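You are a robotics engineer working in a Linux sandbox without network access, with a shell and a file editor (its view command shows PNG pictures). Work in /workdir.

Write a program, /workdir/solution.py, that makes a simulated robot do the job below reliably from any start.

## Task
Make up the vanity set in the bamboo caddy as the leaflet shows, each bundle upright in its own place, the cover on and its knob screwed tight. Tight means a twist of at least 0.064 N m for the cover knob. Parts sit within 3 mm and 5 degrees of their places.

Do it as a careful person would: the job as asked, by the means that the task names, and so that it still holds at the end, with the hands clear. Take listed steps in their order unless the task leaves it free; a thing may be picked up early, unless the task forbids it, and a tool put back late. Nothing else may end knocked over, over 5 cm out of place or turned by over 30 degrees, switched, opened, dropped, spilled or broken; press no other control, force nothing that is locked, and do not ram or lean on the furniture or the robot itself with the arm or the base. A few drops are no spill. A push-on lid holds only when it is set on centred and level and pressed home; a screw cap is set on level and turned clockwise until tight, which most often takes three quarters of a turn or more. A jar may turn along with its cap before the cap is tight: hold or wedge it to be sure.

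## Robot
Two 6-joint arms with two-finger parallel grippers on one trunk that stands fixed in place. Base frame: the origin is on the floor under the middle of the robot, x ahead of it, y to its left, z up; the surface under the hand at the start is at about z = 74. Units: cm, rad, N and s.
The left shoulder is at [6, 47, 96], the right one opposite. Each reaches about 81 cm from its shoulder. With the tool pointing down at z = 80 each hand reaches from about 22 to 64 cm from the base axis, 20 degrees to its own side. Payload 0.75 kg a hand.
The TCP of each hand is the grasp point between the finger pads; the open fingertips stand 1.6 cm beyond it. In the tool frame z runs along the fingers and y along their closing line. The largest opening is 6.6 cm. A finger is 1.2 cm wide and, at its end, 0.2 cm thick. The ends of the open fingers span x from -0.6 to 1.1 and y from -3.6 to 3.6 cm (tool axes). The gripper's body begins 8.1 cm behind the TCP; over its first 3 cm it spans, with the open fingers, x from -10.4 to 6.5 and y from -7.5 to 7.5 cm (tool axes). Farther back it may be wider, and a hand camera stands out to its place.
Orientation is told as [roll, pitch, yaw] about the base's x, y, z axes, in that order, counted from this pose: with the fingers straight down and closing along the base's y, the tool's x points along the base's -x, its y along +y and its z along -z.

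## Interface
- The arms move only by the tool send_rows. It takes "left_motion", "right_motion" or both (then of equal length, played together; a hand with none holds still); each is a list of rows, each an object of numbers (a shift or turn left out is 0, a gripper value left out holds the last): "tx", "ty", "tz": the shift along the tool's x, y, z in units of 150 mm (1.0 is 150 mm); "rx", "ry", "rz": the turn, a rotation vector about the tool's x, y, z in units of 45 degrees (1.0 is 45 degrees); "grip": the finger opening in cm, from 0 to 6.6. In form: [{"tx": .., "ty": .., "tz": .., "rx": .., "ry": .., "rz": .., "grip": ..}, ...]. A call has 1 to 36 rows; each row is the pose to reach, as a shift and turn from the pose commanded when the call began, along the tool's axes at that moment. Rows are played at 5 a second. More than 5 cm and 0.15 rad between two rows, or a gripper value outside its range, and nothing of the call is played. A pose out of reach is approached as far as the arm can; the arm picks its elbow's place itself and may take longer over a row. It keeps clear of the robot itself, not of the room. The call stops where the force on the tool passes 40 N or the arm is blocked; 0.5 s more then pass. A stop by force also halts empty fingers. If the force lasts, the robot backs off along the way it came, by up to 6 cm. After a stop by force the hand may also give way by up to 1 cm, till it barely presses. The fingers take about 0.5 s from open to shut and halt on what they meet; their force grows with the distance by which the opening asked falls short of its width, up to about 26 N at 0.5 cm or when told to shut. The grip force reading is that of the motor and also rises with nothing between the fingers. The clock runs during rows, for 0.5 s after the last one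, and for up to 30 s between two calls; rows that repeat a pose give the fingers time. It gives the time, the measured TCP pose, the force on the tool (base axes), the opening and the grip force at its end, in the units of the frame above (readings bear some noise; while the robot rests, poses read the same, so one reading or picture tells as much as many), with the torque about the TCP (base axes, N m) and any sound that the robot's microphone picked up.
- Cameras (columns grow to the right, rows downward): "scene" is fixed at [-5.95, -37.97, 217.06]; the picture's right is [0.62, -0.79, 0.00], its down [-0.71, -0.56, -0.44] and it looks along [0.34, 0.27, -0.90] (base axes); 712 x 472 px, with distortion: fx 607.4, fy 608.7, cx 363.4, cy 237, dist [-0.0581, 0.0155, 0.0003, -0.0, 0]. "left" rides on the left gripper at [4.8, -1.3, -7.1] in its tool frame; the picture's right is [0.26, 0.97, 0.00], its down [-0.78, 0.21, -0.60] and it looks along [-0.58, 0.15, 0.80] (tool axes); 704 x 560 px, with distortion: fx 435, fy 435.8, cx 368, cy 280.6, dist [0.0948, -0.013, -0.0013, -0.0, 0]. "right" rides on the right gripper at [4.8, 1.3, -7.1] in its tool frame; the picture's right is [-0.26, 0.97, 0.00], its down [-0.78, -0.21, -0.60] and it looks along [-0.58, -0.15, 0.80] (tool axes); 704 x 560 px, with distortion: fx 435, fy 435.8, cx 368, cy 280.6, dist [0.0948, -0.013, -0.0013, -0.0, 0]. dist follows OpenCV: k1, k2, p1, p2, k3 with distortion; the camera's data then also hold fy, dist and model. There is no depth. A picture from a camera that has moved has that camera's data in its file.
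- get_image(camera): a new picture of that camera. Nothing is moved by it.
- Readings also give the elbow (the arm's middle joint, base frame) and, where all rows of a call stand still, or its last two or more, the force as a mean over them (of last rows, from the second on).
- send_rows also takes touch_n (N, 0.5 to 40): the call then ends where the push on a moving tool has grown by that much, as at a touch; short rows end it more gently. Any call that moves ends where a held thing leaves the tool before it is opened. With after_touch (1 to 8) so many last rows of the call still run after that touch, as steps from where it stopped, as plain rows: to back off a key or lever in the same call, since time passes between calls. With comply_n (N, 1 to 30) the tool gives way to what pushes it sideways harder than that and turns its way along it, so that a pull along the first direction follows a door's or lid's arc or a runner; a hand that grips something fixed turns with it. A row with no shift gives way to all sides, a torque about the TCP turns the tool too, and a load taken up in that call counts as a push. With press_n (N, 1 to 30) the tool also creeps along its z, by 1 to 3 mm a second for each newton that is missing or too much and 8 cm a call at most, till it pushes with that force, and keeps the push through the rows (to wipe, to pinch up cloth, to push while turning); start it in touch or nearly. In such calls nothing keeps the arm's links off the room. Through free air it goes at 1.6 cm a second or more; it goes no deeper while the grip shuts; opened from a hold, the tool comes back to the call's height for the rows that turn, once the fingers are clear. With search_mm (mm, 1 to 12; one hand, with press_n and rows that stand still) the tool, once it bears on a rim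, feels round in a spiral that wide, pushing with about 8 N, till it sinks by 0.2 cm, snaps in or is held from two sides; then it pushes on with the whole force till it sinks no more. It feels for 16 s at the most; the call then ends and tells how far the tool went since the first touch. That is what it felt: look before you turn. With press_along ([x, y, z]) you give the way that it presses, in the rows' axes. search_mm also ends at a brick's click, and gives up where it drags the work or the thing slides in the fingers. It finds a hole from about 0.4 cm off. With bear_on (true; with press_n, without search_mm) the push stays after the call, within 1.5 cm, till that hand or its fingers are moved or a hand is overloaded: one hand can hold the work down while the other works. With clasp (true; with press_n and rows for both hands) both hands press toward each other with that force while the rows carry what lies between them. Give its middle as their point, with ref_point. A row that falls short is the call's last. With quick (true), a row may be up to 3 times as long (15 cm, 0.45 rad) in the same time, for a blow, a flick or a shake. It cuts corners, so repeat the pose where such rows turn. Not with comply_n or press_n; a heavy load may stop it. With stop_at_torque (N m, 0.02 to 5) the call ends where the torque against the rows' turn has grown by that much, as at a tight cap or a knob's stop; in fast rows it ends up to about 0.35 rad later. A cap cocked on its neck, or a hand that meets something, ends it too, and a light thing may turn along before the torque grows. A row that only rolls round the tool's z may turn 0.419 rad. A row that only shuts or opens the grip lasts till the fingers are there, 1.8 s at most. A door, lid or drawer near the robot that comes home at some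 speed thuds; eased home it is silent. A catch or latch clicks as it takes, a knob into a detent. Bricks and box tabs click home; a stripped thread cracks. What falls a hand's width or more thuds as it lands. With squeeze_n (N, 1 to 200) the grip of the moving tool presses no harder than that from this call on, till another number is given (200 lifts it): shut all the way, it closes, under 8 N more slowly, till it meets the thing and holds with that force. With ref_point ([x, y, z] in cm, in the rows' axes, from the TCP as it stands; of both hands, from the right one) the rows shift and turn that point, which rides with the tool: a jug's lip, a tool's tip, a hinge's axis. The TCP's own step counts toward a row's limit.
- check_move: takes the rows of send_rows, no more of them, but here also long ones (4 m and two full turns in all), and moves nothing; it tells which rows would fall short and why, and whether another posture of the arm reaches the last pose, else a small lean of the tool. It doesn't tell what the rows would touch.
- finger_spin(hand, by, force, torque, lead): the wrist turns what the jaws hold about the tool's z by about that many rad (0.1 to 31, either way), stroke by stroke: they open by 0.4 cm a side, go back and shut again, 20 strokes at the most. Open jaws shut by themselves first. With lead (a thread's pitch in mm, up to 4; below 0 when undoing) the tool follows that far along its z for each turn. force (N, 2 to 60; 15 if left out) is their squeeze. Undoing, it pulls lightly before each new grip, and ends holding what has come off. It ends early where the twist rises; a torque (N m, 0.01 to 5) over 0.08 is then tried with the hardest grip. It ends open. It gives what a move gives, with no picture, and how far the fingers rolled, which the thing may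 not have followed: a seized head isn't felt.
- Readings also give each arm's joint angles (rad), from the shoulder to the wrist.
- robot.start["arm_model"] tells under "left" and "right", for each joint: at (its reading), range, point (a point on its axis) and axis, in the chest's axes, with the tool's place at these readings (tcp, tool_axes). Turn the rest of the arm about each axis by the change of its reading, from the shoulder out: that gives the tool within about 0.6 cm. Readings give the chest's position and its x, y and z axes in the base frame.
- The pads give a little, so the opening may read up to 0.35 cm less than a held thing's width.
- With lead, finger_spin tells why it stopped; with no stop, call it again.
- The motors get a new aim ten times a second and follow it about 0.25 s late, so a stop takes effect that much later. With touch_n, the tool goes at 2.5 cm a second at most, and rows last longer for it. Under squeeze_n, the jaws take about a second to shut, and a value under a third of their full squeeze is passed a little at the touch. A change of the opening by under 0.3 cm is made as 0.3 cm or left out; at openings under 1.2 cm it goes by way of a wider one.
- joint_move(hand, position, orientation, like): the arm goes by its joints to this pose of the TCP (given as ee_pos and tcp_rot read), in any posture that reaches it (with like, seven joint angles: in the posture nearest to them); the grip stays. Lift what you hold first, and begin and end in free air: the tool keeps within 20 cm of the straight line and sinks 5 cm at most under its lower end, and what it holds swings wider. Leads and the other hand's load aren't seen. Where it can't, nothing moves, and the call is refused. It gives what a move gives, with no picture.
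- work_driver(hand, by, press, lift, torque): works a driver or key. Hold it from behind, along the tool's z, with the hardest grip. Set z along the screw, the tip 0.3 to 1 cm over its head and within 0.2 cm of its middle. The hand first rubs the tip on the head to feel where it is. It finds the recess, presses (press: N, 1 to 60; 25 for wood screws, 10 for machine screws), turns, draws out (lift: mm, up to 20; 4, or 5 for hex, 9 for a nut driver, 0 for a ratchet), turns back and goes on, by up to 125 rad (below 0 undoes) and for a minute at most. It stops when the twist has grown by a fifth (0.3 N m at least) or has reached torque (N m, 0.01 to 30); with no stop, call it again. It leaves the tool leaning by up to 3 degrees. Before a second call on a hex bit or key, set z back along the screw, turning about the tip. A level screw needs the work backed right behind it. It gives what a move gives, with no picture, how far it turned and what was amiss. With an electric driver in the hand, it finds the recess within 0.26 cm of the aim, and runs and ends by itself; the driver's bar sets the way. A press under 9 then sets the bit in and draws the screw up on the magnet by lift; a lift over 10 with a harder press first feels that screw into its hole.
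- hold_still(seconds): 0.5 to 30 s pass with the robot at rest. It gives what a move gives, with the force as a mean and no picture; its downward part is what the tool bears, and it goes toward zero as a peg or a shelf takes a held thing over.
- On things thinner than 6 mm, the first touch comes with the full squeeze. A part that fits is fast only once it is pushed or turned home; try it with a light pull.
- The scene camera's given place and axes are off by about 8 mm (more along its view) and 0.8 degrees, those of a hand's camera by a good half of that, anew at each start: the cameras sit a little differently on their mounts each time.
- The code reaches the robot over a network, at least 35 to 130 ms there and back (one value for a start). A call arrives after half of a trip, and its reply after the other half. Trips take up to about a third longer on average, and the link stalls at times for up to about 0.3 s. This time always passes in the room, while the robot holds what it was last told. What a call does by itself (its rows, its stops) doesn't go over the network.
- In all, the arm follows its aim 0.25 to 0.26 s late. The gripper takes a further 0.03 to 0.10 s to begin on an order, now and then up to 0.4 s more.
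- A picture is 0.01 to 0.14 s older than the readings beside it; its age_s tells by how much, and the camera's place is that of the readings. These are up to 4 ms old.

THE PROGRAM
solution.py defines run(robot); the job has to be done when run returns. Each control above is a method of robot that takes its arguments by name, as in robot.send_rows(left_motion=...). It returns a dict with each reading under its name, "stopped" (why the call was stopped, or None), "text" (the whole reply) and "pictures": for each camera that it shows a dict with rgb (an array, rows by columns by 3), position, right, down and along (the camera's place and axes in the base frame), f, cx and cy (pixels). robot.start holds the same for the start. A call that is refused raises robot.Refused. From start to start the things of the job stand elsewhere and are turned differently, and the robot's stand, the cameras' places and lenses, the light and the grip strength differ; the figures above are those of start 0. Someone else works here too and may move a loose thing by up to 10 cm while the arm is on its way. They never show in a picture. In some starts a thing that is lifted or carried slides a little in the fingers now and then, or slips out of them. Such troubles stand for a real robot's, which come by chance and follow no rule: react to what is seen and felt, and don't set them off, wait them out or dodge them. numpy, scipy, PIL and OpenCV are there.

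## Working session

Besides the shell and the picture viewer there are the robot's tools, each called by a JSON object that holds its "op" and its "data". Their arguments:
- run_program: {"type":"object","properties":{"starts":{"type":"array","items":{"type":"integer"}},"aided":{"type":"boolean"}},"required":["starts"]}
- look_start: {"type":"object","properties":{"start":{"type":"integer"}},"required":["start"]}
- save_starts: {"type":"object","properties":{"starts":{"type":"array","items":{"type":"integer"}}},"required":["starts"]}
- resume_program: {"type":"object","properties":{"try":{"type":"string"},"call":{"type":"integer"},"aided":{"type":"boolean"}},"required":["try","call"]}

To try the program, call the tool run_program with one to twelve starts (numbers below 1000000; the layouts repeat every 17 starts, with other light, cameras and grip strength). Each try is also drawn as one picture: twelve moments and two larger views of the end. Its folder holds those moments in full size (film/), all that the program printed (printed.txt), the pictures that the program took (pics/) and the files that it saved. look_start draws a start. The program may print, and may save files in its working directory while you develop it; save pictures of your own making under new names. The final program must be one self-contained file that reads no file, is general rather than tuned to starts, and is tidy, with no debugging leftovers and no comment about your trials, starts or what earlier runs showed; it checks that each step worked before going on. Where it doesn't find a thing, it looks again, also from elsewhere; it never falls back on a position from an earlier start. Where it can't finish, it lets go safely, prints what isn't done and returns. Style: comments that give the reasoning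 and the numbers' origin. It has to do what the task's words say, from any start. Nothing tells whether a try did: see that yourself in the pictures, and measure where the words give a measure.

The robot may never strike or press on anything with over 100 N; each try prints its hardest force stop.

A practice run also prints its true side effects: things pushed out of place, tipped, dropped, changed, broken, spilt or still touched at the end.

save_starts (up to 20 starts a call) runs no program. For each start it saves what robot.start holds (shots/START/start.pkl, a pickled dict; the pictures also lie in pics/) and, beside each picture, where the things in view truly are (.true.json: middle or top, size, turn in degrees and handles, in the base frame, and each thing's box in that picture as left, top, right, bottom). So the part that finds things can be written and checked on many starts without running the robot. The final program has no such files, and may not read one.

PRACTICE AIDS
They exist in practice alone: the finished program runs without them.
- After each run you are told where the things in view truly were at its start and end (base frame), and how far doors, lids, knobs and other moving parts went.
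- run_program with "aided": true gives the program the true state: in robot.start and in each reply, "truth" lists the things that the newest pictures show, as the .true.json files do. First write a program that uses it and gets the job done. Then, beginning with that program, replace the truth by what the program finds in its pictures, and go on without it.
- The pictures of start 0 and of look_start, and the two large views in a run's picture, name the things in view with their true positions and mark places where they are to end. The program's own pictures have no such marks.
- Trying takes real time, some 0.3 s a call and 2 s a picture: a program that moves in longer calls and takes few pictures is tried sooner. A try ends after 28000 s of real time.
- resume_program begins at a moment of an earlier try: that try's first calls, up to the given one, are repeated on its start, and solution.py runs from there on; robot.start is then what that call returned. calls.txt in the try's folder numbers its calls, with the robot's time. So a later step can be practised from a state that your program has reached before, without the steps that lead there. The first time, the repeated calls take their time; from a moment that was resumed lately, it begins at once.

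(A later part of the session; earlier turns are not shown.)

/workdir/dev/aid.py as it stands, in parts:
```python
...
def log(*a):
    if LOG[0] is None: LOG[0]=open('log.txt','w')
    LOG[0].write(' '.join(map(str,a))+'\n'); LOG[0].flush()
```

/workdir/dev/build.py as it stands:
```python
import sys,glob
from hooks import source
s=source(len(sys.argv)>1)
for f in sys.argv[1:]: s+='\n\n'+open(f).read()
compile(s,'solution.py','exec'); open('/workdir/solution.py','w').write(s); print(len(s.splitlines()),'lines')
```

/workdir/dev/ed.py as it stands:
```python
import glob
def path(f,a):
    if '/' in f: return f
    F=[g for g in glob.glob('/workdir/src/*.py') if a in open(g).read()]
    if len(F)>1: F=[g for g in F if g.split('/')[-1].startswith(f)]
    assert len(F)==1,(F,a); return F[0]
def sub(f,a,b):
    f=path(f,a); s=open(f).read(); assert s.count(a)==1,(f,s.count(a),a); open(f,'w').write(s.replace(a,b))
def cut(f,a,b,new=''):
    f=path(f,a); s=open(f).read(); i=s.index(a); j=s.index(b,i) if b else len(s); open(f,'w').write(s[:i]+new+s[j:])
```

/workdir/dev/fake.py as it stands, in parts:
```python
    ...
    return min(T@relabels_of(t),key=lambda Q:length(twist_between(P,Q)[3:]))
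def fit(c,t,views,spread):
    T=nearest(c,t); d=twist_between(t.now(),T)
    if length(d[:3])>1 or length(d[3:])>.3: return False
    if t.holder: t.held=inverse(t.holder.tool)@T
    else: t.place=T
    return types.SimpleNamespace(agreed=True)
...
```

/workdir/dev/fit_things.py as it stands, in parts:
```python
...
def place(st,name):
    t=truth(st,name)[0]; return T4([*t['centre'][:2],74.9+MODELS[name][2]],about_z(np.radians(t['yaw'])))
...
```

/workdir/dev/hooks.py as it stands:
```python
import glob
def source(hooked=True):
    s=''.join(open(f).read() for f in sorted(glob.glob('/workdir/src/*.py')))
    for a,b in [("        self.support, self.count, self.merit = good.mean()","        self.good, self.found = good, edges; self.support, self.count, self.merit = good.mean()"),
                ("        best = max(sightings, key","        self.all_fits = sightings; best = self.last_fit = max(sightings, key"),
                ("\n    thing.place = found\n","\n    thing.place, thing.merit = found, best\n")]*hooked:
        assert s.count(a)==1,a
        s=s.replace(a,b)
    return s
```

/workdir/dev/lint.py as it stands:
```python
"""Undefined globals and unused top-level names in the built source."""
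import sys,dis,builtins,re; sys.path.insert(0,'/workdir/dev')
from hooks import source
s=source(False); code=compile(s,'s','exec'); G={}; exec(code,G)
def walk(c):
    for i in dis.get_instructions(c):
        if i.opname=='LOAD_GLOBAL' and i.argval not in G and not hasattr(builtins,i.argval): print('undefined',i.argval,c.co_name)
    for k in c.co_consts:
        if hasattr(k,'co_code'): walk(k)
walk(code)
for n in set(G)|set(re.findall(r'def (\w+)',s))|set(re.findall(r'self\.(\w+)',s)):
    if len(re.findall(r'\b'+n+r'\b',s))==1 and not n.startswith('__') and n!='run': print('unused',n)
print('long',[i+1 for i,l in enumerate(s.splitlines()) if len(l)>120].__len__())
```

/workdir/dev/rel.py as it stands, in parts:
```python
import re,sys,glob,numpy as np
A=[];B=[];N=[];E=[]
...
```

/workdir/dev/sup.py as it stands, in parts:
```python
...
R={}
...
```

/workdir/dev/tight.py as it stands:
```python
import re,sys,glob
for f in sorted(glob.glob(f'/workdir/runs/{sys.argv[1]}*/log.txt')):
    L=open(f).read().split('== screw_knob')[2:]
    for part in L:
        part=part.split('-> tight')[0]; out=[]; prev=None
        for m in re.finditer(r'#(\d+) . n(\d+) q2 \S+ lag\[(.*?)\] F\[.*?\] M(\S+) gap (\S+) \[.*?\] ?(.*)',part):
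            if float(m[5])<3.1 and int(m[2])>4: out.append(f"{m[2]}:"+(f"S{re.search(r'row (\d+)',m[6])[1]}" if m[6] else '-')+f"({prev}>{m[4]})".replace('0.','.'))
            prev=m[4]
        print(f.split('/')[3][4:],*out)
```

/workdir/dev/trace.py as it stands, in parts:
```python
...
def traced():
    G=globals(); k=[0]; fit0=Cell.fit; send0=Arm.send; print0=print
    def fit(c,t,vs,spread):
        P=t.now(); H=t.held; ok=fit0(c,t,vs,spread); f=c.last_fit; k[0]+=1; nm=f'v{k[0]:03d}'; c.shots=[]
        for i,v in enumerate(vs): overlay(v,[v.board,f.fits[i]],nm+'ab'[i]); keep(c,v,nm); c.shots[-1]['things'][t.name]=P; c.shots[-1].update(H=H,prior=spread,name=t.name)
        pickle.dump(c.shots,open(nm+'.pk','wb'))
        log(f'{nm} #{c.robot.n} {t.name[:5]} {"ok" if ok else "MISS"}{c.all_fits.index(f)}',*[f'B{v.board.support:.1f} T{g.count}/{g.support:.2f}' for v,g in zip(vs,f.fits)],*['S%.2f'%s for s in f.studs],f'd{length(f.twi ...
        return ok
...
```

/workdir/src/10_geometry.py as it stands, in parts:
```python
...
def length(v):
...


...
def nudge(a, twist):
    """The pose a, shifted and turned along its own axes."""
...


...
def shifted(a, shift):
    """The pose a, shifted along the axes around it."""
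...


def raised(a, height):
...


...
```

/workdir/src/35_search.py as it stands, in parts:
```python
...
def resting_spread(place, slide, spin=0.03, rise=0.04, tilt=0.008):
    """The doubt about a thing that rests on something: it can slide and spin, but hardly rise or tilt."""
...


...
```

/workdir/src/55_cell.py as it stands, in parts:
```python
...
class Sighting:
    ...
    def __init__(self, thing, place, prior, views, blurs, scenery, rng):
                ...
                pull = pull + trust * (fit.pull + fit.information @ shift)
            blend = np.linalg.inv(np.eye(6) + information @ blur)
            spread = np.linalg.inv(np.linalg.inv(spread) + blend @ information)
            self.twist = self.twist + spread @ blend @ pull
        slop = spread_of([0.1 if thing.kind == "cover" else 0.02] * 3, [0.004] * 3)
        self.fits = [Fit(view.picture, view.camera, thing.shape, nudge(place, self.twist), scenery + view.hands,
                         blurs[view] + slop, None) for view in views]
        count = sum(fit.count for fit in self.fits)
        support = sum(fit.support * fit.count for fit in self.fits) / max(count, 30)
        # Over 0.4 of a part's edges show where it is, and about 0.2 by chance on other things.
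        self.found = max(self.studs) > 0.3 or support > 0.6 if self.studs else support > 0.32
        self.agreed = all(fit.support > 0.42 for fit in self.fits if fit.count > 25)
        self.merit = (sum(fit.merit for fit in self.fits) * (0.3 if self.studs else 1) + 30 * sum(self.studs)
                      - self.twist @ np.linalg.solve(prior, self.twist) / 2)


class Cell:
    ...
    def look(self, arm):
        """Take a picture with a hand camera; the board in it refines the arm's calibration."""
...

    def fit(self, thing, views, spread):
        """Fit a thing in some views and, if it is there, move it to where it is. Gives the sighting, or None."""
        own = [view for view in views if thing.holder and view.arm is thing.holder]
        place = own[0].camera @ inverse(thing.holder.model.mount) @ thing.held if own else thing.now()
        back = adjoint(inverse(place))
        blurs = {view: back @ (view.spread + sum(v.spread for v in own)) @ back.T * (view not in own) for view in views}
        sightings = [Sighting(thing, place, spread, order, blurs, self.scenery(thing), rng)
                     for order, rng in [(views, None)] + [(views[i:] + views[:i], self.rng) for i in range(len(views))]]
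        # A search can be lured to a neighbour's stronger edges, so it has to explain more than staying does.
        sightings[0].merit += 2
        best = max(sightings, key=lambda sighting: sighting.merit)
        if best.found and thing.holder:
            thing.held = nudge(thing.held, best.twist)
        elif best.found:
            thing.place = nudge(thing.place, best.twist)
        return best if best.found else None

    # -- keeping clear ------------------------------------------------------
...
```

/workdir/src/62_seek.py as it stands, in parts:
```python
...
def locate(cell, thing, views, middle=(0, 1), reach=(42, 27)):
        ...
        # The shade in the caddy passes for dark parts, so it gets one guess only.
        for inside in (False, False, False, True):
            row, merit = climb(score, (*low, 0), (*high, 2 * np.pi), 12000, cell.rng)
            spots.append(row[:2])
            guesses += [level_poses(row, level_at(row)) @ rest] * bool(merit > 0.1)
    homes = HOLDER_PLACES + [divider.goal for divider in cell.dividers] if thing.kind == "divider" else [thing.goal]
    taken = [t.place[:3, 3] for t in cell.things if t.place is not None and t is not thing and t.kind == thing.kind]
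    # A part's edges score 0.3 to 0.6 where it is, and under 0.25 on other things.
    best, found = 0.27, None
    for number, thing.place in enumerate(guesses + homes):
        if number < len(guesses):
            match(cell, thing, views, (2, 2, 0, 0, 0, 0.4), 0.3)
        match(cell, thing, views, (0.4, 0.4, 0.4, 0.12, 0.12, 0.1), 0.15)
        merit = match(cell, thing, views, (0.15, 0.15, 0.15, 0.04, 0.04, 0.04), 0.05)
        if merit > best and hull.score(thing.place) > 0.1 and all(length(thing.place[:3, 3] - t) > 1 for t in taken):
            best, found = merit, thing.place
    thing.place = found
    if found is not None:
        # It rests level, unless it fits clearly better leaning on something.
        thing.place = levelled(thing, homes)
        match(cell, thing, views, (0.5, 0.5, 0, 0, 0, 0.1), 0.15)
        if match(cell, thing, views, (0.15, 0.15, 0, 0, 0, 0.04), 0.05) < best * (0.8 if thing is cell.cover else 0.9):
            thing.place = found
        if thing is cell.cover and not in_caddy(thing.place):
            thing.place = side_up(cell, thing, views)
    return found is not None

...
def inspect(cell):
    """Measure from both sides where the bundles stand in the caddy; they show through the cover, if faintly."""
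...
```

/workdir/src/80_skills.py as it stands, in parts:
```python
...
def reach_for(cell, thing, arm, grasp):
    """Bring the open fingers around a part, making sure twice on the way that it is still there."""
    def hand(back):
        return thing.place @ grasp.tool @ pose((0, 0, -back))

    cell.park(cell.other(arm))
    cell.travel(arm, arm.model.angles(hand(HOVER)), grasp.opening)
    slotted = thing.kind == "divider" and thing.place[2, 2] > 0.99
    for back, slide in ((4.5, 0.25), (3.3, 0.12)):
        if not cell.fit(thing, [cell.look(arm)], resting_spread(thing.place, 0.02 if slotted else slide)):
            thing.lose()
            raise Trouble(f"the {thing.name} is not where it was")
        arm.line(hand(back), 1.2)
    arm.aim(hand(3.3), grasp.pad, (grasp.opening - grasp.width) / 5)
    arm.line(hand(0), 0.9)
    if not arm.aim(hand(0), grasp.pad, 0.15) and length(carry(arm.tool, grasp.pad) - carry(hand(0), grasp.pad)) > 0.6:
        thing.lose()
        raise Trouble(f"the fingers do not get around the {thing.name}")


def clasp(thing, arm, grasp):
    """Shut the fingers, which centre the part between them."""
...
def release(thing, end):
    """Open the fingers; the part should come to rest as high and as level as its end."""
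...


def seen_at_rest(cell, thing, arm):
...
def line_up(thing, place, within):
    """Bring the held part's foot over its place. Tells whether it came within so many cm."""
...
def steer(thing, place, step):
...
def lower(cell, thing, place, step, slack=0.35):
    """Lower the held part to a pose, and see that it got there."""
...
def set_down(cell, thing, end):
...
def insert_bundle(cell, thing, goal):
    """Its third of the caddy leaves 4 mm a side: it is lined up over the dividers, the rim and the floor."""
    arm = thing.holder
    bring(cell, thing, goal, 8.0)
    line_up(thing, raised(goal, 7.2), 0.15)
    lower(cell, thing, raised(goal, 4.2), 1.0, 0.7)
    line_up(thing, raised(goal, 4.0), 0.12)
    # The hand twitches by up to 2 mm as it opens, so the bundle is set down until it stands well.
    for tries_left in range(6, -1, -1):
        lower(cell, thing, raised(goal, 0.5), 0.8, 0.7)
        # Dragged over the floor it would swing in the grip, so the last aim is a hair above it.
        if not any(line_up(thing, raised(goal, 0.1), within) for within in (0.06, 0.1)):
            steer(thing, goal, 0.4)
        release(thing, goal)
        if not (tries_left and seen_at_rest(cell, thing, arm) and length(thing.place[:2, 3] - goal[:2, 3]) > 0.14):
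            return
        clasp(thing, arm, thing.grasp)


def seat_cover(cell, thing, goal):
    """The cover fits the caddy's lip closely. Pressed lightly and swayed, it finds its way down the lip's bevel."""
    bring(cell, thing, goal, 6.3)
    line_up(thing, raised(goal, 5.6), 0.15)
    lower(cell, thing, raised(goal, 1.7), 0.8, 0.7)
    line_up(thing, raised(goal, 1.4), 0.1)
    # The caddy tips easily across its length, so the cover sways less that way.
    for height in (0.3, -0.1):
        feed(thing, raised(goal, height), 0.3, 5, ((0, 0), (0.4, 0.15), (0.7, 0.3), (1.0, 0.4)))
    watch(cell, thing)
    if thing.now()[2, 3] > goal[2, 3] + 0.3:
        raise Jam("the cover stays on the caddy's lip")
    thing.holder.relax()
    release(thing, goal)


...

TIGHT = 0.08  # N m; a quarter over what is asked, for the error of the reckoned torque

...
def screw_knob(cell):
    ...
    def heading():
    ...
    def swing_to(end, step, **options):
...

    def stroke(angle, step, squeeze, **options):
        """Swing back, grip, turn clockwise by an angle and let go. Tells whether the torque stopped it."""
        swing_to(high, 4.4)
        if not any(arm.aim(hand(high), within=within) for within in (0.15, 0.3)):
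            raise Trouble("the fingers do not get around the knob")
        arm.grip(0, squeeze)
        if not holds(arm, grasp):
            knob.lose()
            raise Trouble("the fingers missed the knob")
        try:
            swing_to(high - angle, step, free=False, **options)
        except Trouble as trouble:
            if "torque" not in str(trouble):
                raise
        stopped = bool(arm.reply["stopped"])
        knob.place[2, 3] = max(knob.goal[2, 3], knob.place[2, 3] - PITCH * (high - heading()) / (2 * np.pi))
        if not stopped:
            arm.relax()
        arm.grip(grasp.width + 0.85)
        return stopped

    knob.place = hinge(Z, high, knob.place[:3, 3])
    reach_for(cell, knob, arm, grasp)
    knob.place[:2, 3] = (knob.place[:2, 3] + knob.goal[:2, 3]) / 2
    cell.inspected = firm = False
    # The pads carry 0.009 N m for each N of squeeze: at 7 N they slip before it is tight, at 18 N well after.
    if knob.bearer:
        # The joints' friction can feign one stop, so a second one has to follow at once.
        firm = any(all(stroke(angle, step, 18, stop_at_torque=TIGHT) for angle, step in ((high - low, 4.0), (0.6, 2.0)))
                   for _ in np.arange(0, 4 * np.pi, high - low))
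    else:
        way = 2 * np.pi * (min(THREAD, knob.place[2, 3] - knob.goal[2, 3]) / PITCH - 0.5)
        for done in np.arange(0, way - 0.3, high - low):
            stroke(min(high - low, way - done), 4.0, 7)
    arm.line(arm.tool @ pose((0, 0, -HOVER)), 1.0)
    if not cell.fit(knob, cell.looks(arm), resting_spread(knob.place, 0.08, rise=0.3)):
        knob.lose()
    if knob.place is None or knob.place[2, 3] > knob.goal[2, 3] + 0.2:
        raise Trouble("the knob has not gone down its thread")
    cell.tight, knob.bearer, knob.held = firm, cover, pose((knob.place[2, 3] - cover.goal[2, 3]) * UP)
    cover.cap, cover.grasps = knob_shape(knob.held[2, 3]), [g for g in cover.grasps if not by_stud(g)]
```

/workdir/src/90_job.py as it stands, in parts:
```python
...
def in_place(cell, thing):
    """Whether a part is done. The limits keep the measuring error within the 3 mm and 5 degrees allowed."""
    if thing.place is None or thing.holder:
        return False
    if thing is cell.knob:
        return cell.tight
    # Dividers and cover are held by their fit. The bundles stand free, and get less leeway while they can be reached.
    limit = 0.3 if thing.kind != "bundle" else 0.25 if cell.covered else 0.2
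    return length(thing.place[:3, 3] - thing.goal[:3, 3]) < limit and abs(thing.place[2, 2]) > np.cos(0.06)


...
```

View /tmp/s.png

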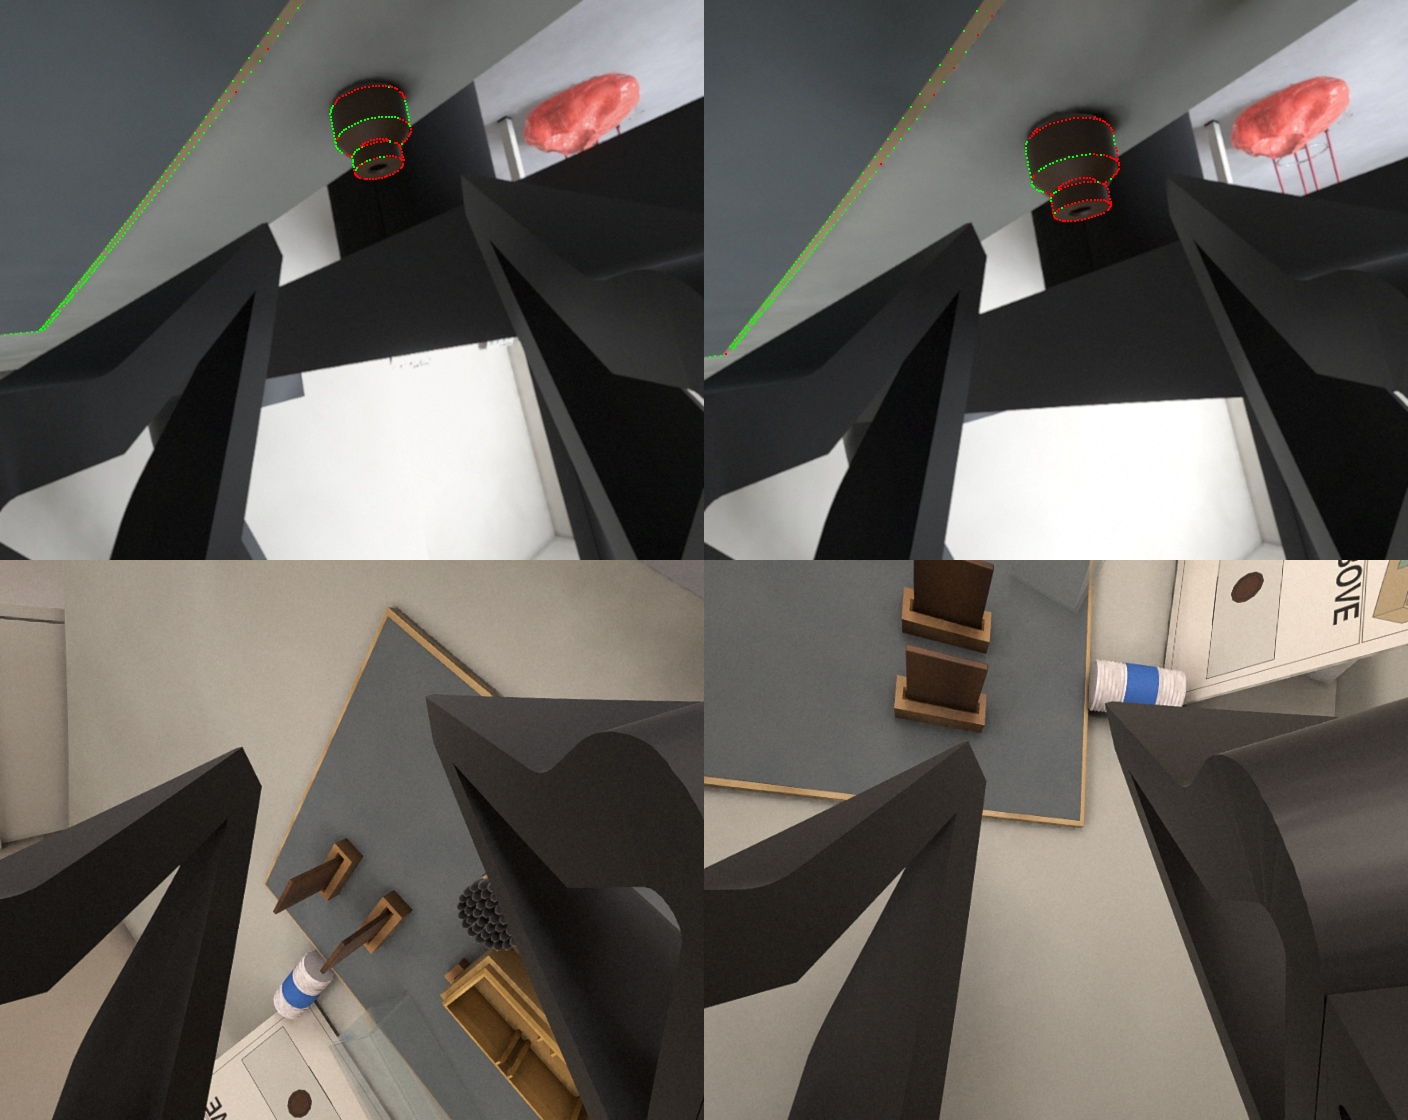

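```bash
cd /workdir && export OMP_NUM_THREADS=1 OPENBLAS_NUM_THREADS=1 && grep -h -B12 'left the tool' runs/032_start53/log.txt runs/032_start46/log.txt | grep '^==' ; PYTHONPATH=dev python3 - <<'E'
from ed import *
sub('55','''        support = sum(fit.support * fit.count for fit in self.fits) / max(count, 30)
        # Over 0.4 of a part's edges show where it is, and about 0.2 by chance on other things.
        self.found = max(self.studs) > 0.3 or support > 0.6 if self.studs else support > 0.32
''','''        self.support = sum(fit.support * fit.count for fit in self.fits) / max(count, 30)
        if self.studs:  # the cover's faint edges are met by chance twice as often
            self.support = max(*self.studs, self.support / 2) + 0.02
''')
sub('55','''    def fit(self, thing, views, spread):
        """Fit a thing in some views and, if it is there, move it to where it is. Gives the sighting, or None."""
''','''    def fit(self, thing, views, spread, needed=0.32):
        """Fit a thing in some views and, if it is there, move it to where it is. Gives the sighting, or None.

        Over 0.4 of a part's edges mostly show; by chance 0.2 do on other things, and 0.1 on bare ground.
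        """
''')
sub('55','''        if best.found and thing.holder:
            thing.held = nudge(thing.held, best.twist)
        elif best.found:
            thing.place = nudge(thing.place, best.twist)
        return best if best.found else None
''','''        if best.support < needed:
            return None
        if thing.holder:
            thing.held = nudge(thing.held, best.twist)
        else:
            thing.place = nudge(thing.place, best.twist)
        return best
''')
sub('80','''    for back, slide in ((4.5, 0.25), (3.3, 0.12)):
        if not cell.fit(thing, [cell.look(arm)], resting_spread(thing.place, 0.02 if slotted else slide)):
''','''    needed = 0.32 if thing is cell.cover else 0.2  # half of an outline can be lost against the dark beyond the table
    for back, slide in ((4.5, 0.25), (3.3, 0.12)):
        if not cell.fit(thing, [cell.look(arm)], resting_spread(thing.place, 0.02 if slotted else slide), needed):
''')
cut('80','''    # The hand twitches by up to 2 mm as it opens''','def seat_cover','''    # It shifts by up to 3 mm as the hand opens, so it is set down until it stands well. Half of a shift recurs.
    aim = goal
    for tries_left in range(6, -1, -1):
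        lower(cell, thing, raised(aim, 0.5), 0.8, 0.7)
        # Dragged over the floor it would swing in the grip, so the last aim is a hair above it.
        if not any(line_up(thing, raised(aim, 0.1), within) for within in (0.06, 0.1)):
            steer(thing, aim, 0.4)
        release(thing, goal)
        if not (tries_left and seen_at_rest(cell, thing, arm)):
            return
        miss = (thing.place - goal)[:3, 3] * (1, 1, 0)
        if length(miss) < 0.12:
            return
        aim = shifted(goal, np.clip(0.5 * ((aim - goal)[:3, 3] - miss), -0.15, 0.15))
        clasp(thing, arm, thing.grasp)


''')
sub('90','''    limit = 0.3 if thing.kind != "bundle" else 0.25 if cell.covered else 0.2
    return length(thing.place[:3, 3] - thing.goal[:3, 3]) < limit and abs(thing.place[2, 2]) > np.cos(0.06)
''','''    limit = 0.3 if thing.kind != "bundle" else 0.23 if cell.covered else 0.17
    off = thing.place[:3, 3] - thing.goal[:3, 3]
    return length(off[:2]) < limit and abs(off[2]) < 0.3 and abs(thing.place[2, 2]) > np.cos(0.06)
''')
cut('80','''        # The joints' friction can feign one stop''','''    else:
        way = ''','''        # Two stops tell that it is tight. The joints' friction can feign one, so those that come early count half.
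        turned = stops = 0
        while stops < 2 and turned < 5 * np.pi:
            stopped = stroke(high - low, 18, stop_at_torque=TIGHT)
            turned += high - heading()
            stops += stopped * (1 if turned > 2.3 else 0.5)
        firm = stops >= 2
''')
sub('80','stroke(min(high - low, way - done), 4.0, 7)','stroke(min(high - low, way - done), 7)')
sub('80','def stroke(angle, step, squeeze, **options):','def stroke(angle, squeeze, **options):')
sub('80','swing_to(high - angle, step, free=False','swing_to(high - angle, 4.0, free=False')
sub('80','''TIGHT = 0.08  # N m; a quarter over what is asked, for the error of the reckoned torque''','''TIGHT = 0.07  # N m; a tenth over what is asked, and the stop comes later than told''')
sub('62','''    best, found = 0.27, None
''','''    best, found = 0.0, None
''')
sub('62','''    thing.place = found
    if found is not None:
''','''    if best < 0.27:
        thing.last, found = found, None  # worth a closer look
    thing.place = found
    if found is not None:
''')
E
sed -i 's/def fit(c,t,vs,spread):/def fit(c,t,vs,spread,*a):/; s/ok=fit0(c,t,vs,spread)/ok=fit0(c,t,vs,spread,*a)/' dev/trace.py; sed -i 's/^def fit(c,t,views,spread):/def fit(c,t,views,spread,*a):/' dev/fake.py; python3 dev/lint.py; dev/f2.sh j 0 7 | cut -c1-150; python3 dev/build.py dev/aid.py dev/trace.py
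```

```text
== plan pad stack #255 t485
== put pad stack #255 t485
== set_down pad stack #255 t485
long 10
0 jolt5.7 | OK  [885s 18s]
2 glide3.7 jolt5.7 | OK  [932s 13s]
4 glide3.0 jolt2.0 | OK  [843s 10s]
6 glide3.0 jolt5.7 | OK  [887s 19s]
1 glide3.7 jolt2.0 | OK  [892s 11s]
3 jolt2.0 | OK  [785s 8s]
5 jolt2.0 | OK  [784s 8s]
7 jolt5.7 | OK  [817s 8s]
2525 lines
```

```bash
cd /workdir && PYTHONPATH=dev python3 - <<'E'
from ed import *
sub('80','np.clip(0.5 * ((aim - goal)[:3, 3] - miss), -0.15, 0.15)','np.clip((aim - goal)[:3, 3] - miss / 2, -0.18, 0.18)')
E
python3 dev/build.py dev/aid.py dev/trace.py; tar czf dev/bak/src_$(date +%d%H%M).tgz src
```

```text
2525 lines
```

{"op": "run_program", "data": {"starts": [71,73,75,77,78,79,81,82,83,86,97,101], "aided": true}}

```text
start 71: the program ran to its end; ended at 972 s after 485 calls; force stops 0; side effects: none; picture: runs/044_start71/film.png
truly, at the start (base frame, cm): divider middle [49.2, -13.7, 78.5], turned -87.0 degrees; divider middle [49.6, -19.7, 78.5], turned -87.0 degrees; pink swab bundle middle [30.6, 12.2, 78.6], turned 175.0 degrees; blue banded pad stack middle [57.4, 17.7, 78.3], turned 51.0 degrees; black swab bundle middle [46.4, 17.7, 78.6], turned -122.0 degrees; clear cover middle [53.9, 1.6, 78.3], turned -87.0 degrees; cover knob middle [31.9, -15.0, 76.2], turned 95.0 degrees; bamboo caddy middle [43.4, 1.0, 76.9], turned -87.0 degrees; vanity set kitting board middle [44.4, 1.0, 75.2], turned -87.0 degrees; vanity set leaflet middle [76.2, 1.3, 87.3], turned -75.0 degrees
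truly, at the end (base frame, cm): divider middle [43.6, -1.4, 78.8], turned -87.0 degrees; divider middle [43.4, 3.6, 78.8], turned -87.0 degrees; pink swab bundle middle [43.1, 5.9, 79.2], turned -122.0 degrees; blue banded pad stack middle [43.4, 1.0, 78.9], turned 22.0 degrees; black swab bundle middle [43.8, -3.8, 79.2], turned 110.0 degrees; clear cover middle [43.5, 1.1, 81.5], turned -87.0 degrees; cover knob middle [43.5, 1.1, 85.2], turned -177.0 degrees
the left divider catches
The vanity set is made up.
['pin 2,-1/-122', 'blu 1,-1/22', 'bla -1,0/110']
calls 485 robot 972s real 2176s cpu 81 {'send_rows': 1794, 'get_image': 143}

start 73: the program ran to its end; ended at 1010 s after 496 calls; force stops 0; side effects: none; picture: runs/044_start73/film.png
truly, at the start (base frame, cm): divider middle [51.0, -10.0, 78.5], turned -91.0 degrees; divider middle [50.9, -16.0, 78.5], turned -91.0 degrees; pink swab bundle middle [36.2, 0.3, 78.6], turned -135.0 degrees; blue banded pad stack middle [59.7, 25.1, 78.3], turned 17.0 degrees; black swab bundle middle [36.0, 29.6, 78.6], turned 80.0 degrees; clear cover middle [61.0, 8.4, 78.3], turned 123.0 degrees; cover knob middle [31.2, 23.2, 75.3], turned -15.0 degrees; bamboo caddy middle [46.2, 5.1, 76.9], turned -91.0 degrees; vanity set kitting board middle [47.2, 5.1, 75.2], turned -91.0 degrees
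truly, at the end (base frame, cm): divider middle [46.3, 7.6, 78.8], turned -91.0 degrees; divider middle [46.2, 2.6, 78.8], turned -91.0 degrees; pink swab bundle middle [46.4, 10.1, 79.2], turned 130.0 degrees; blue banded pad stack middle [46.3, 5.2, 78.9], turned -49.0 degrees; black swab bundle middle [46.1, 0.2, 79.2], turned -53.0 degrees; clear cover middle [46.2, 5.1, 81.5], turned 89.0 degrees; cover knob middle [46.2, 5.1, 85.2], turned 74.0 degrees
The vanity set is made up.
['pin -0,1/130', 'blu -1,1/-49', 'bla -1,-0/-53']
calls 496 robot 1010s real 2139s cpu 81 {'send_rows': 1749, 'get_image': 149}

start 75: the program ran to its end; ended at 1024 s after 547 calls; force stops 0; side effects: none; picture: runs/044_start75/film.png
truly, at the start (base frame, cm): divider middle [49.5, -20.6, 78.5], turned -86.0 degrees; divider middle [49.9, -26.6, 78.5], turned -86.0 degrees; pink swab bundle middle [33.9, -0.9, 78.6], turned -73.0 degrees; blue banded pad stack middle [59.7, -19.0, 78.3], turned 70.0 degrees; black swab bundle middle [38.2, -21.5, 78.6], turned 96.0 degrees; clear cover middle [55.2, -1.7, 78.3], turned -94.0 degrees; cover knob middle [48.6, -31.4, 76.2], turned 12.0 degrees; bamboo caddy middle [43.6, -6.0, 76.9], turned -86.0 degrees; vanity set kitting board middle [44.6, -5.9, 75.2], turned -86.0 degrees
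truly, at the end (base frame, cm): divider middle [43.8, -8.4, 78.8], turned -87.0 degrees; divider middle [43.4, -3.5, 78.8], turned -87.0 degrees; pink swab bundle middle [43.3, -0.9, 79.2], turned -19.0 degrees; blue banded pad stack middle [43.6, -6.0, 78.9], turned 151.0 degrees; black swab bundle middle [43.9, -11.0, 79.2], turned 149.0 degrees; clear cover middle [43.5, -6.0, 81.5], turned -86.0 degrees; cover knob middle [43.5, -6.0, 85.2], turned 55.0 degrees
the cover stays on the caddy's lip
The vanity set is made up.
['pin -1,1/-19', 'blu 0,0/151', 'bla 0,-0/149']
calls 547 robot 1024s real 2250s cpu 90 {'send_rows': 1822, 'get_image': 170}

start 77: the program ran to its end; ended at 1182 s after 619 calls; force stops 0; side effects: none; picture: runs/044_start77/film.png
truly, at the start (base frame, cm): divider middle [55.9, -20.7, 78.5], turned -91.0 degrees; divider middle [55.8, -26.7, 78.5], turned -91.0 degrees; pink swab bundle middle [42.0, 1.2, 78.6], turned -118.0 degrees; blue banded pad stack middle [62.8, 12.1, 78.3], turned -87.0 degrees; black swab bundle middle [54.2, 20.5, 78.6], turned -91.0 degrees; clear cover middle [61.0, -9.5, 78.3], turned 99.0 degrees; cover knob middle [45.5, -17.3, 76.2], turned 13.0 degrees; bamboo caddy middle [51.2, -5.6, 76.9], turned -91.0 degrees; vanity set kitting board middle [52.2, -5.7, 75.2], turned -91.0 degrees
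truly, at the end (base frame, cm): divider middle [51.1, -3.1, 78.8], turned -91.0 degrees; divider middle [51.1, -8.1, 78.8], turned -91.0 degrees; pink swab bundle middle [51.3, -0.5, 79.2], turned -176.0 degrees; blue banded pad stack middle [51.2, -5.7, 78.9], turned -99.0 degrees; black swab bundle middle [51.1, -10.6, 79.2], turned -66.0 degrees; clear cover middle [51.1, -5.6, 81.5], turned 89.0 degrees; cover knob middle [51.1, -5.6, 85.2], turned -32.0 degrees
the left divider catches
The vanity set is made up.
['pin -1,1/-176', 'blu 1,1/-99', 'bla -0,1/-66']
calls 619 robot 1182s real 2515s cpu 98 {'send_rows': 2069, 'get_image': 184}

start 78: the program ran to its end; ended at 1044 s after 510 calls; force stops 0; side effects: none; picture: runs/044_start78/film.png
truly, at the start (base frame, cm): divider middle [52.7, -23.9, 78.5], turned -95.0 degrees; divider middle [52.2, -29.9, 78.5], turned -95.0 degrees; pink swab bundle middle [47.6, 26.3, 75.8], turned 179.0 degrees; blue banded pad stack middle [59.7, 12.8, 78.3], turned -26.0 degrees; black swab bundle middle [42.9, 9.8, 78.6], turned -157.0 degrees; clear cover middle [62.8, -16.8, 78.3], turned -117.0 degrees; cover knob middle [35.7, -19.2, 76.2], turned -93.0 degrees; bamboo caddy middle [49.0, -8.5, 76.9], turned -95.0 degrees; vanity set kitting board middle [50.0, -8.6, 75.2], turned -95.0 degrees
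truly, at the end (base frame, cm): divider middle [49.2, -6.0, 78.8], turned -95.0 degrees; divider middle [48.8, -11.0, 78.8], turned -95.0 degrees; pink swab bundle middle [49.5, -3.6, 79.2], turned 28.0 degrees; blue banded pad stack middle [49.1, -8.6, 78.9], turned 52.0 degrees; black swab bundle middle [48.6, -13.5, 79.2], turned -108.0 degrees; clear cover middle [49.0, -8.6, 81.5], turned -95.0 degrees; cover knob middle [49.0, -8.6, 85.2], turned 4.0 degrees
The vanity set is made up.
['pin 1,1/28', 'blu 1,1/52', 'bla 0,0/-108']
calls 510 robot 1044s real 2147s cpu 83 {'send_rows': 1774, 'get_image': 126}

start 79: the program ran to its end; ended at 961 s after 493 calls; force stops 0; side effects: none; picture: runs/044_start79/film.png
truly, at the start (base frame, cm): divider middle [48.9, -12.0, 78.5], turned -87.0 degrees; divider middle [49.2, -18.0, 78.5], turned -87.0 degrees; pink swab bundle middle [42.2, 24.8, 78.6], turned -74.0 degrees; blue banded pad stack middle [59.9, -13.4, 78.3], turned -122.0 degrees; black swab bundle middle [30.8, -0.1, 78.6], turned 131.0 degrees; clear cover middle [55.4, 16.9, 78.3], turned -68.0 degrees; cover knob middle [45.7, -26.8, 75.3], turned 143.0 degrees; bamboo caddy middle [43.1, 2.7, 76.9], turned -87.0 degrees; vanity set kitting board middle [44.1, 2.7, 75.2], turned -87.0 degrees
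truly, at the end (base frame, cm): divider middle [43.2, 0.2, 78.8], turned -87.0 degrees; divider middle [43.0, 5.1, 78.8], turned -87.0 degrees; pink swab bundle middle [43.0, 7.7, 79.2], turned 106.0 degrees; blue banded pad stack middle [43.2, 2.6, 78.9], turned -61.0 degrees; black swab bundle middle [43.4, -2.2, 79.2], turned 125.0 degrees; clear cover middle [43.1, 2.7, 81.5], turned -87.0 degrees; cover knob middle [43.1, 2.7, 85.2], turned 94.0 degrees
The vanity set is made up.
['pin 0,2/106', 'blu 1,1/-61', 'bla -1,0/125']
calls 493 robot 961s real 2038s cpu 80 {'send_rows': 1651, 'get_image': 142}

start 81: the program ran to its end; ended at 997 s after 501 calls; force stops 0; side effects: none; picture: runs/044_start81/film.png
truly, at the start (base frame, cm): divider middle [46.1, -7.8, 78.5], turned -93.0 degrees; divider middle [45.8, -13.8, 78.5], turned -93.0 degrees; pink swab bundle middle [43.5, 25.8, 78.6], turned 172.0 degrees; blue banded pad stack middle [53.6, 19.9, 78.3], turned 100.0 degrees; black swab bundle middle [29.7, 21.5, 78.6], turned -13.0 degrees; clear cover middle [56.8, -9.7, 78.3], turned 62.0 degrees; cover knob middle [34.1, 10.9, 76.2], turned 180.0 degrees; bamboo caddy middle [41.8, 7.4, 76.9], turned -93.0 degrees; vanity set kitting board middle [42.8, 7.3, 75.2], turned -93.0 degrees
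truly, at the end (base frame, cm): divider middle [41.8, 9.9, 78.8], turned -93.0 degrees; divider middle [41.6, 4.9, 78.8], turned -93.0 degrees; pink swab bundle middle [42.0, 12.5, 79.2], turned 155.0 degrees; blue banded pad stack middle [41.8, 7.3, 78.9], turned 160.0 degrees; black swab bundle middle [41.4, 2.4, 79.2], turned -128.0 degrees; clear cover middle [41.7, 7.4, 81.5], turned 88.0 degrees; cover knob middle [41.7, 7.4, 85.2], turned -179.0 degrees
the knob does not go on the stud
The vanity set is made up.
['pin -1,0/155', 'blu 1,1/160', 'bla 0,-0/-128']
calls 501 robot 997s real 2094s cpu 86 {'send_rows': 1679, 'get_image': 164}

start 82: the program ran to its end; ended at 1172 s after 554 calls; force stops 0; side effects: none; picture: runs/044_start82/film.png
truly, at the start (base frame, cm): divider middle [44.7, -6.6, 78.5], turned -87.0 degrees; divider middle [45.0, -12.6, 78.5], turned -87.0 degrees; pink swab bundle middle [39.6, 29.0, 78.6], turned -53.0 degrees; blue banded pad stack middle [61.0, 9.2, 75.8], turned -83.0 degrees; black swab bundle middle [29.6, 24.4, 78.6], turned 107.0 degrees; clear cover middle [49.4, 8.7, 78.3], turned -87.0 degrees; cover knob middle [38.3, -8.1, 76.2], turned -106.0 degrees; bamboo caddy middle [38.9, 8.2, 76.9], turned -87.0 degrees; vanity set kitting board middle [39.9, 8.2, 75.2], turned -87.0 degrees
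truly, at the end (base frame, cm): divider middle [38.8, 10.6, 78.8], turned -87.0 degrees; divider middle [39.0, 5.6, 78.8], turned -87.0 degrees; pink swab bundle middle [38.7, 13.2, 79.2], turned -22.0 degrees; blue banded pad stack middle [39.0, 8.2, 78.9], turned 129.0 degrees; black swab bundle middle [39.1, 3.3, 79.2], turned -51.0 degrees; clear cover middle [38.9, 8.1, 81.5], turned 93.0 degrees; cover knob middle [38.9, 8.1, 85.2], turned 168.0 degrees; bamboo caddy middle [38.9, 8.2, 76.9], turned -87.0 degrees
stopped in row 13 (left hand): the held thing left the tool; the commanded pose is now the measured one
The vanity set is made up.
['pin -0,1/-22', 'blu 0,1/129', 'bla -1,-1/-51']
calls 554 robot 1172s real 2380s cpu 103 {'send_rows': 1937, 'get_image': 171}

start 83: the program ran to its end; ended at 1051 s after 537 calls; force stops 0; side effects: none; picture: runs/044_start83/film.png
truly, at the start (base frame, cm): divider middle [44.9, -10.2, 78.5], turned -95.0 degrees; divider middle [44.4, -16.1, 78.5], turned -95.0 degrees; pink swab bundle middle [39.2, 27.9, 78.6], turned 125.0 degrees; blue banded pad stack middle [57.5, 18.0, 78.3], turned 56.0 degrees; black swab bundle middle [28.0, -2.2, 78.6], turned 149.0 degrees; clear cover middle [51.8, 4.2, 78.3], turned -95.0 degrees; cover knob middle [38.6, -11.1, 76.2], turned 171.0 degrees; bamboo caddy middle [41.4, 5.2, 76.9], turned -95.0 degrees; vanity set kitting board middle [42.4, 5.1, 75.2], turned -95.0 degrees
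truly, at the end (base frame, cm): divider middle [41.6, 7.8, 78.8], turned -96.0 degrees; divider middle [41.1, 2.8, 78.8], turned -96.0 degrees; pink swab bundle middle [42.0, 10.3, 79.2], turned 69.0 degrees; blue banded pad stack middle [41.4, 5.4, 78.9], turned -17.0 degrees; black swab bundle middle [40.9, 0.3, 79.2], turned 52.0 degrees; clear cover middle [41.4, 5.3, 81.5], turned -95.0 degrees; cover knob middle [41.4, 5.3, 85.2], turned 104.0 degrees
the left divider catches
The vanity set is made up.
['pin -0,2/69', 'blu -1,-0/-17', 'bla 0,-1/52']
calls 537 robot 1051s real 2286s cpu 89 {'send_rows': 1856, 'get_image': 177}

start 86: the program ran to its end; ended at 1081 s after 528 calls; force stops 0; side effects: none; picture: runs/044_start86/film.png
truly, at the start (base frame, cm): divider middle [54.2, -13.2, 78.5], turned -96.0 degrees; divider middle [53.5, -19.1, 78.5], turned -96.0 degrees; pink swab bundle middle [44.3, 18.2, 78.6], turned 120.0 degrees; blue banded pad stack middle [74.1, 18.7, 75.8], turned 85.0 degrees; black swab bundle middle [37.9, 10.5, 78.6], turned -63.0 degrees; clear cover middle [65.0, -7.1, 78.3], turned 89.0 degrees; cover knob middle [39.9, -15.6, 76.2], turned 145.0 degrees; bamboo caddy middle [50.9, 2.3, 76.9], turned -96.0 degrees; vanity set kitting board middle [51.9, 2.2, 75.2], turned -96.0 degrees
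truly, at the end (base frame, cm): divider middle [51.2, 4.7, 78.8], turned -97.0 degrees; divider middle [50.6, -0.2, 78.8], turned -97.0 degrees; pink swab bundle middle [51.5, 7.1, 79.2], turned -139.0 degrees; blue banded pad stack middle [50.8, 2.3, 78.9], turned 162.0 degrees; black swab bundle middle [50.3, -2.6, 79.2], turned -56.0 degrees; clear cover middle [50.9, 2.3, 81.5], turned 84.0 degrees; cover knob middle [50.9, 2.3, 85.2], turned -145.0 degrees
The vanity set is made up.
['pin 2,1/-139', 'blu 0,-1/162', 'bla -1,-1/-56']
calls 528 robot 1081s real 2253s cpu 83 {'send_rows': 1883, 'get_image': 149}

start 97: the program ran to its end; ended at 1066 s after 527 calls; force stops 0; side effects: none; picture: runs/044_start97/film.png
truly, at the start (base frame, cm): divider middle [59.2, -20.5, 78.5], turned -87.0 degrees; divider middle [59.5, -26.5, 78.5], turned -87.0 degrees; pink swab bundle middle [32.5, 4.1, 75.8], turned 90.0 degrees; blue banded pad stack middle [71.9, 14.2, 77.4], turned 82.0 degrees; black swab bundle middle [45.8, -7.6, 78.6], turned -136.0 degrees; clear cover middle [65.5, -5.9, 78.3], turned -114.0 degrees; cover knob middle [40.9, 10.9, 76.2], turned 64.0 degrees; bamboo caddy middle [53.5, -5.7, 76.9], turned -87.0 degrees; vanity set kitting board middle [54.5, -5.7, 75.2], turned -87.0 degrees
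truly, at the end (base frame, cm): divider middle [53.3, -3.2, 78.8], turned -87.0 degrees; divider middle [53.6, -8.2, 78.8], turned -87.0 degrees; pink swab bundle middle [53.2, -0.7, 79.2], turned -144.0 degrees; blue banded pad stack middle [53.4, -5.8, 78.9], turned 19.0 degrees; black swab bundle middle [53.6, -10.6, 79.2], turned -158.0 degrees; clear cover middle [53.5, -5.7, 81.5], turned -87.0 degrees; cover knob middle [53.5, -5.7, 85.2], turned 65.0 degrees
The vanity set is made up.
['pin -0,1/-144', 'blu 1,-0/19', 'bla -1,-1/-158']
calls 527 robot 1066s real 2227s cpu 87 {'send_rows': 1834, 'get_image': 184}

start 101: the program ran to its end; ended at 1227 s after 608 calls; force stops 0; side effects: none; picture: runs/044_start101/film.png
truly, at the start (base frame, cm): divider middle [47.7, -15.9, 78.5], turned -88.0 degrees; divider middle [47.9, -21.9, 78.5], turned -88.0 degrees; pink swab bundle middle [45.4, 13.4, 78.6], turned 73.0 degrees; blue banded pad stack middle [55.4, 13.3, 78.3], turned -99.0 degrees; black swab bundle middle [31.8, 15.0, 78.6], turned -109.0 degrees; clear cover middle [58.0, -5.9, 78.3], turned -82.0 degrees; cover knob middle [23.8, -17.0, 75.3], turned 61.0 degrees; bamboo caddy middle [42.2, -1.1, 76.9], turned -88.0 degrees; vanity set kitting board middle [43.2, -1.0, 75.2], turned -88.0 degrees
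truly, at the end (base frame, cm): divider middle [42.1, 1.5, 78.8], turned -88.0 degrees; divider middle [42.2, -3.6, 78.8], turned -88.0 degrees; pink swab bundle middle [42.1, 4.0, 79.2], turned 73.0 degrees; blue banded pad stack middle [42.2, -1.0, 78.9], turned -138.0 degrees; black swab bundle middle [42.3, -6.1, 79.2], turned -76.0 degrees; clear cover middle [42.2, -1.0, 81.5], turned -88.0 degrees; cover knob middle [42.2, -1.0, 85.2], turned 2.0 degrees
stopped in row 8 (right hand): the held thing left the tool; the commanded pose is now the measured one
The vanity set is made up.
['pin -0,1/73', 'blu 0,0/-138', 'bla 1,-1/-76']
calls 608 robot 1227s real 2458s cpu 121 {'send_rows': 1976, 'get_image': 195}
```

```bash
cd /workdir; cat > dev/tl.sh <<'E'
#!/bin/bash
for d in /workdir/runs/$1_*; do echo "${d##*start}: $(grep '^== \(take\|inspect\|screw\|seek\|recover\|set_down\)\|^!! the' $d/log.txt | sed 's/== //; s/ t[0-9]*$//; s/ bundle//; s/ divider//; s/ stack//; s/take //; s/set_down.*/v/; s/screw_knob/screw/; s/inspect.*/I/; s/ *#/#/; s/^!!.*/!/' | tr '\n' ' ')"; done
E
chmod +x dev/tl.sh; dev/tl.sh 044; python3 dev/tight.py 044 | sed 's/([^)]*>/(/g'; python3 dev/rel.py 044; python3 dev/sup.py 044 043
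```

```text
101: left#34 right#76 pink#115 pad#146 black#194 I black#299 I cover#355 v recover#366 seek cover#368 I cover#383 knob#417 v knob#442 screw#474 I screw#573 I 
71: left#35 ! right#103 pink#149 pad#186 black#233 I cover#273 knob#301 screw#333 I screw#438 I 
73: left#34 right#72 pink#110 pad#153 black#252 I cover#291 knob#320 screw#353 I screw#461 I 
75: left#34 right#74 pink#109 pad#151 pad#195 black#258 I cover#330 ! knob#380 screw#407 I screw#515 I 
77: left#35 ! right#90 pink#129 pad#212 v pad#234 black#266 v black#289 I cover#376 v cover#399 knob#432 screw#461 I screw#585 I 
78: left#34 right#76 pink#119 pad#161 v pad#185 black#245 I cover#290 knob#324 screw#357 I screw#457 I 
79: left#34 right#75 pink#111 pad#145 black#217 I cover#288 knob#326 screw#353 I screw#451 I 
81: left#36 right#74 pink#107 pad#145 black#197 I cover#293 knob#323 ! screw#363 I screw#469 I 
82: left#34 right#75 pink#119 cover#152 v recover#164 seek cover#164 cover#174 v pad#198 v pad#222 black#295 I cover#344 knob#377 screw#412 I screw#520 I 
83: left#36 ! right#95 pink#136 pad#172 black#224 I cover#342 knob#376 screw#403 I screw#501 I 
86: left#34 right#71 pink#107 pad#183 black#216 I cover#253 v cover#276 knob#312 screw#343 I screw#482 I 
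97: seek pink#34 left#43 right#85 pink#125 pad#155 v pad#179 black#212 I cover#264 v cover#288 knob#322 screw#349 I screw#487 I 
start101 29:-(.1) 29:S9(-.17) 29:S10(-.11)
start71 26:-(.06) 26:S23(-.17) 26:-(.22) 26:-(.17) 26:S3(-.07)
start73 29:-(.07) 29:S4(-.1) 29:S8(-.1)
start75 29:-(.05) 29:S5(-.12) 29:S6(-.11)
start77 24:-(.06) 24:S11(-.16) 24:S3(-.09)
start78 29:-(.07) 29:S7(-.12) 29:-(.17) 29:S3(-.17)
start79 29:-(.06) 29:S8(-.15) 29:S4(-.12)
start81 29:-(.03) 29:S9(-.18) 29:S3(-.18)
start82 29:-(.07) 29:S6(-.16) 29:S4(-.18)
start83 29:-(.03) 29:S7(-.15) 29:S4(-.11)
start86 21:-(.07) 21:-(.14) 21:-(.05) 21:S5(-.15) 21:S11(-.09)
start97 21:-(.08) 21:-(.12) 21:S3(-.13) 21:S5(-.13)
releases [ 0 16 11  3  2  4  2] slope -0.2297466157584173 rms 0.17145833075028308 0.1505010374240743 final [0.08303131 0.12670975 0.17804494]
043_start91 v062 cover [(191, 0.76), (89, 0.84)] [-0.17 -0.19 -0.37]
043_start91 v063 cover [(190, 0.72), (89, 0.94)] [ 0.02 -0.15 -0.38]
044_start75 v050 black [(149, 0.54), (88, 0.31)] [0.35 0.06 0.02]
044_start83 v003 div [(110, 0.88), (98, 0.55)] [ 0.24  0.1  -0.17]
044_start83 v042 black [(83, 0.58), (173, 0.31)] [-0.31 -0.03  0.02]
div 222 minsup of good [0.11 0.33 0.5  0.65] err [0.1  0.17 0.31]
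pink 202 minsup of good [0.25 0.4  0.51 0.62] err [0.12 0.17 0.23]
pad s 249 minsup of good [0.27 0.44 0.57 0.68] err [0.11 0.19 0.26]
black 233 minsup of good [0.03 0.29 0.43 0.52] err [0.09 0.16 0.36]
cover 113 minsup of good [0.43 0.52 0.66 0.78] err [0.1  0.15 0.45]
knob 85 minsup of good [0.47 0.52 0.57 0.66] err [0.08 0.12 0.19]
```

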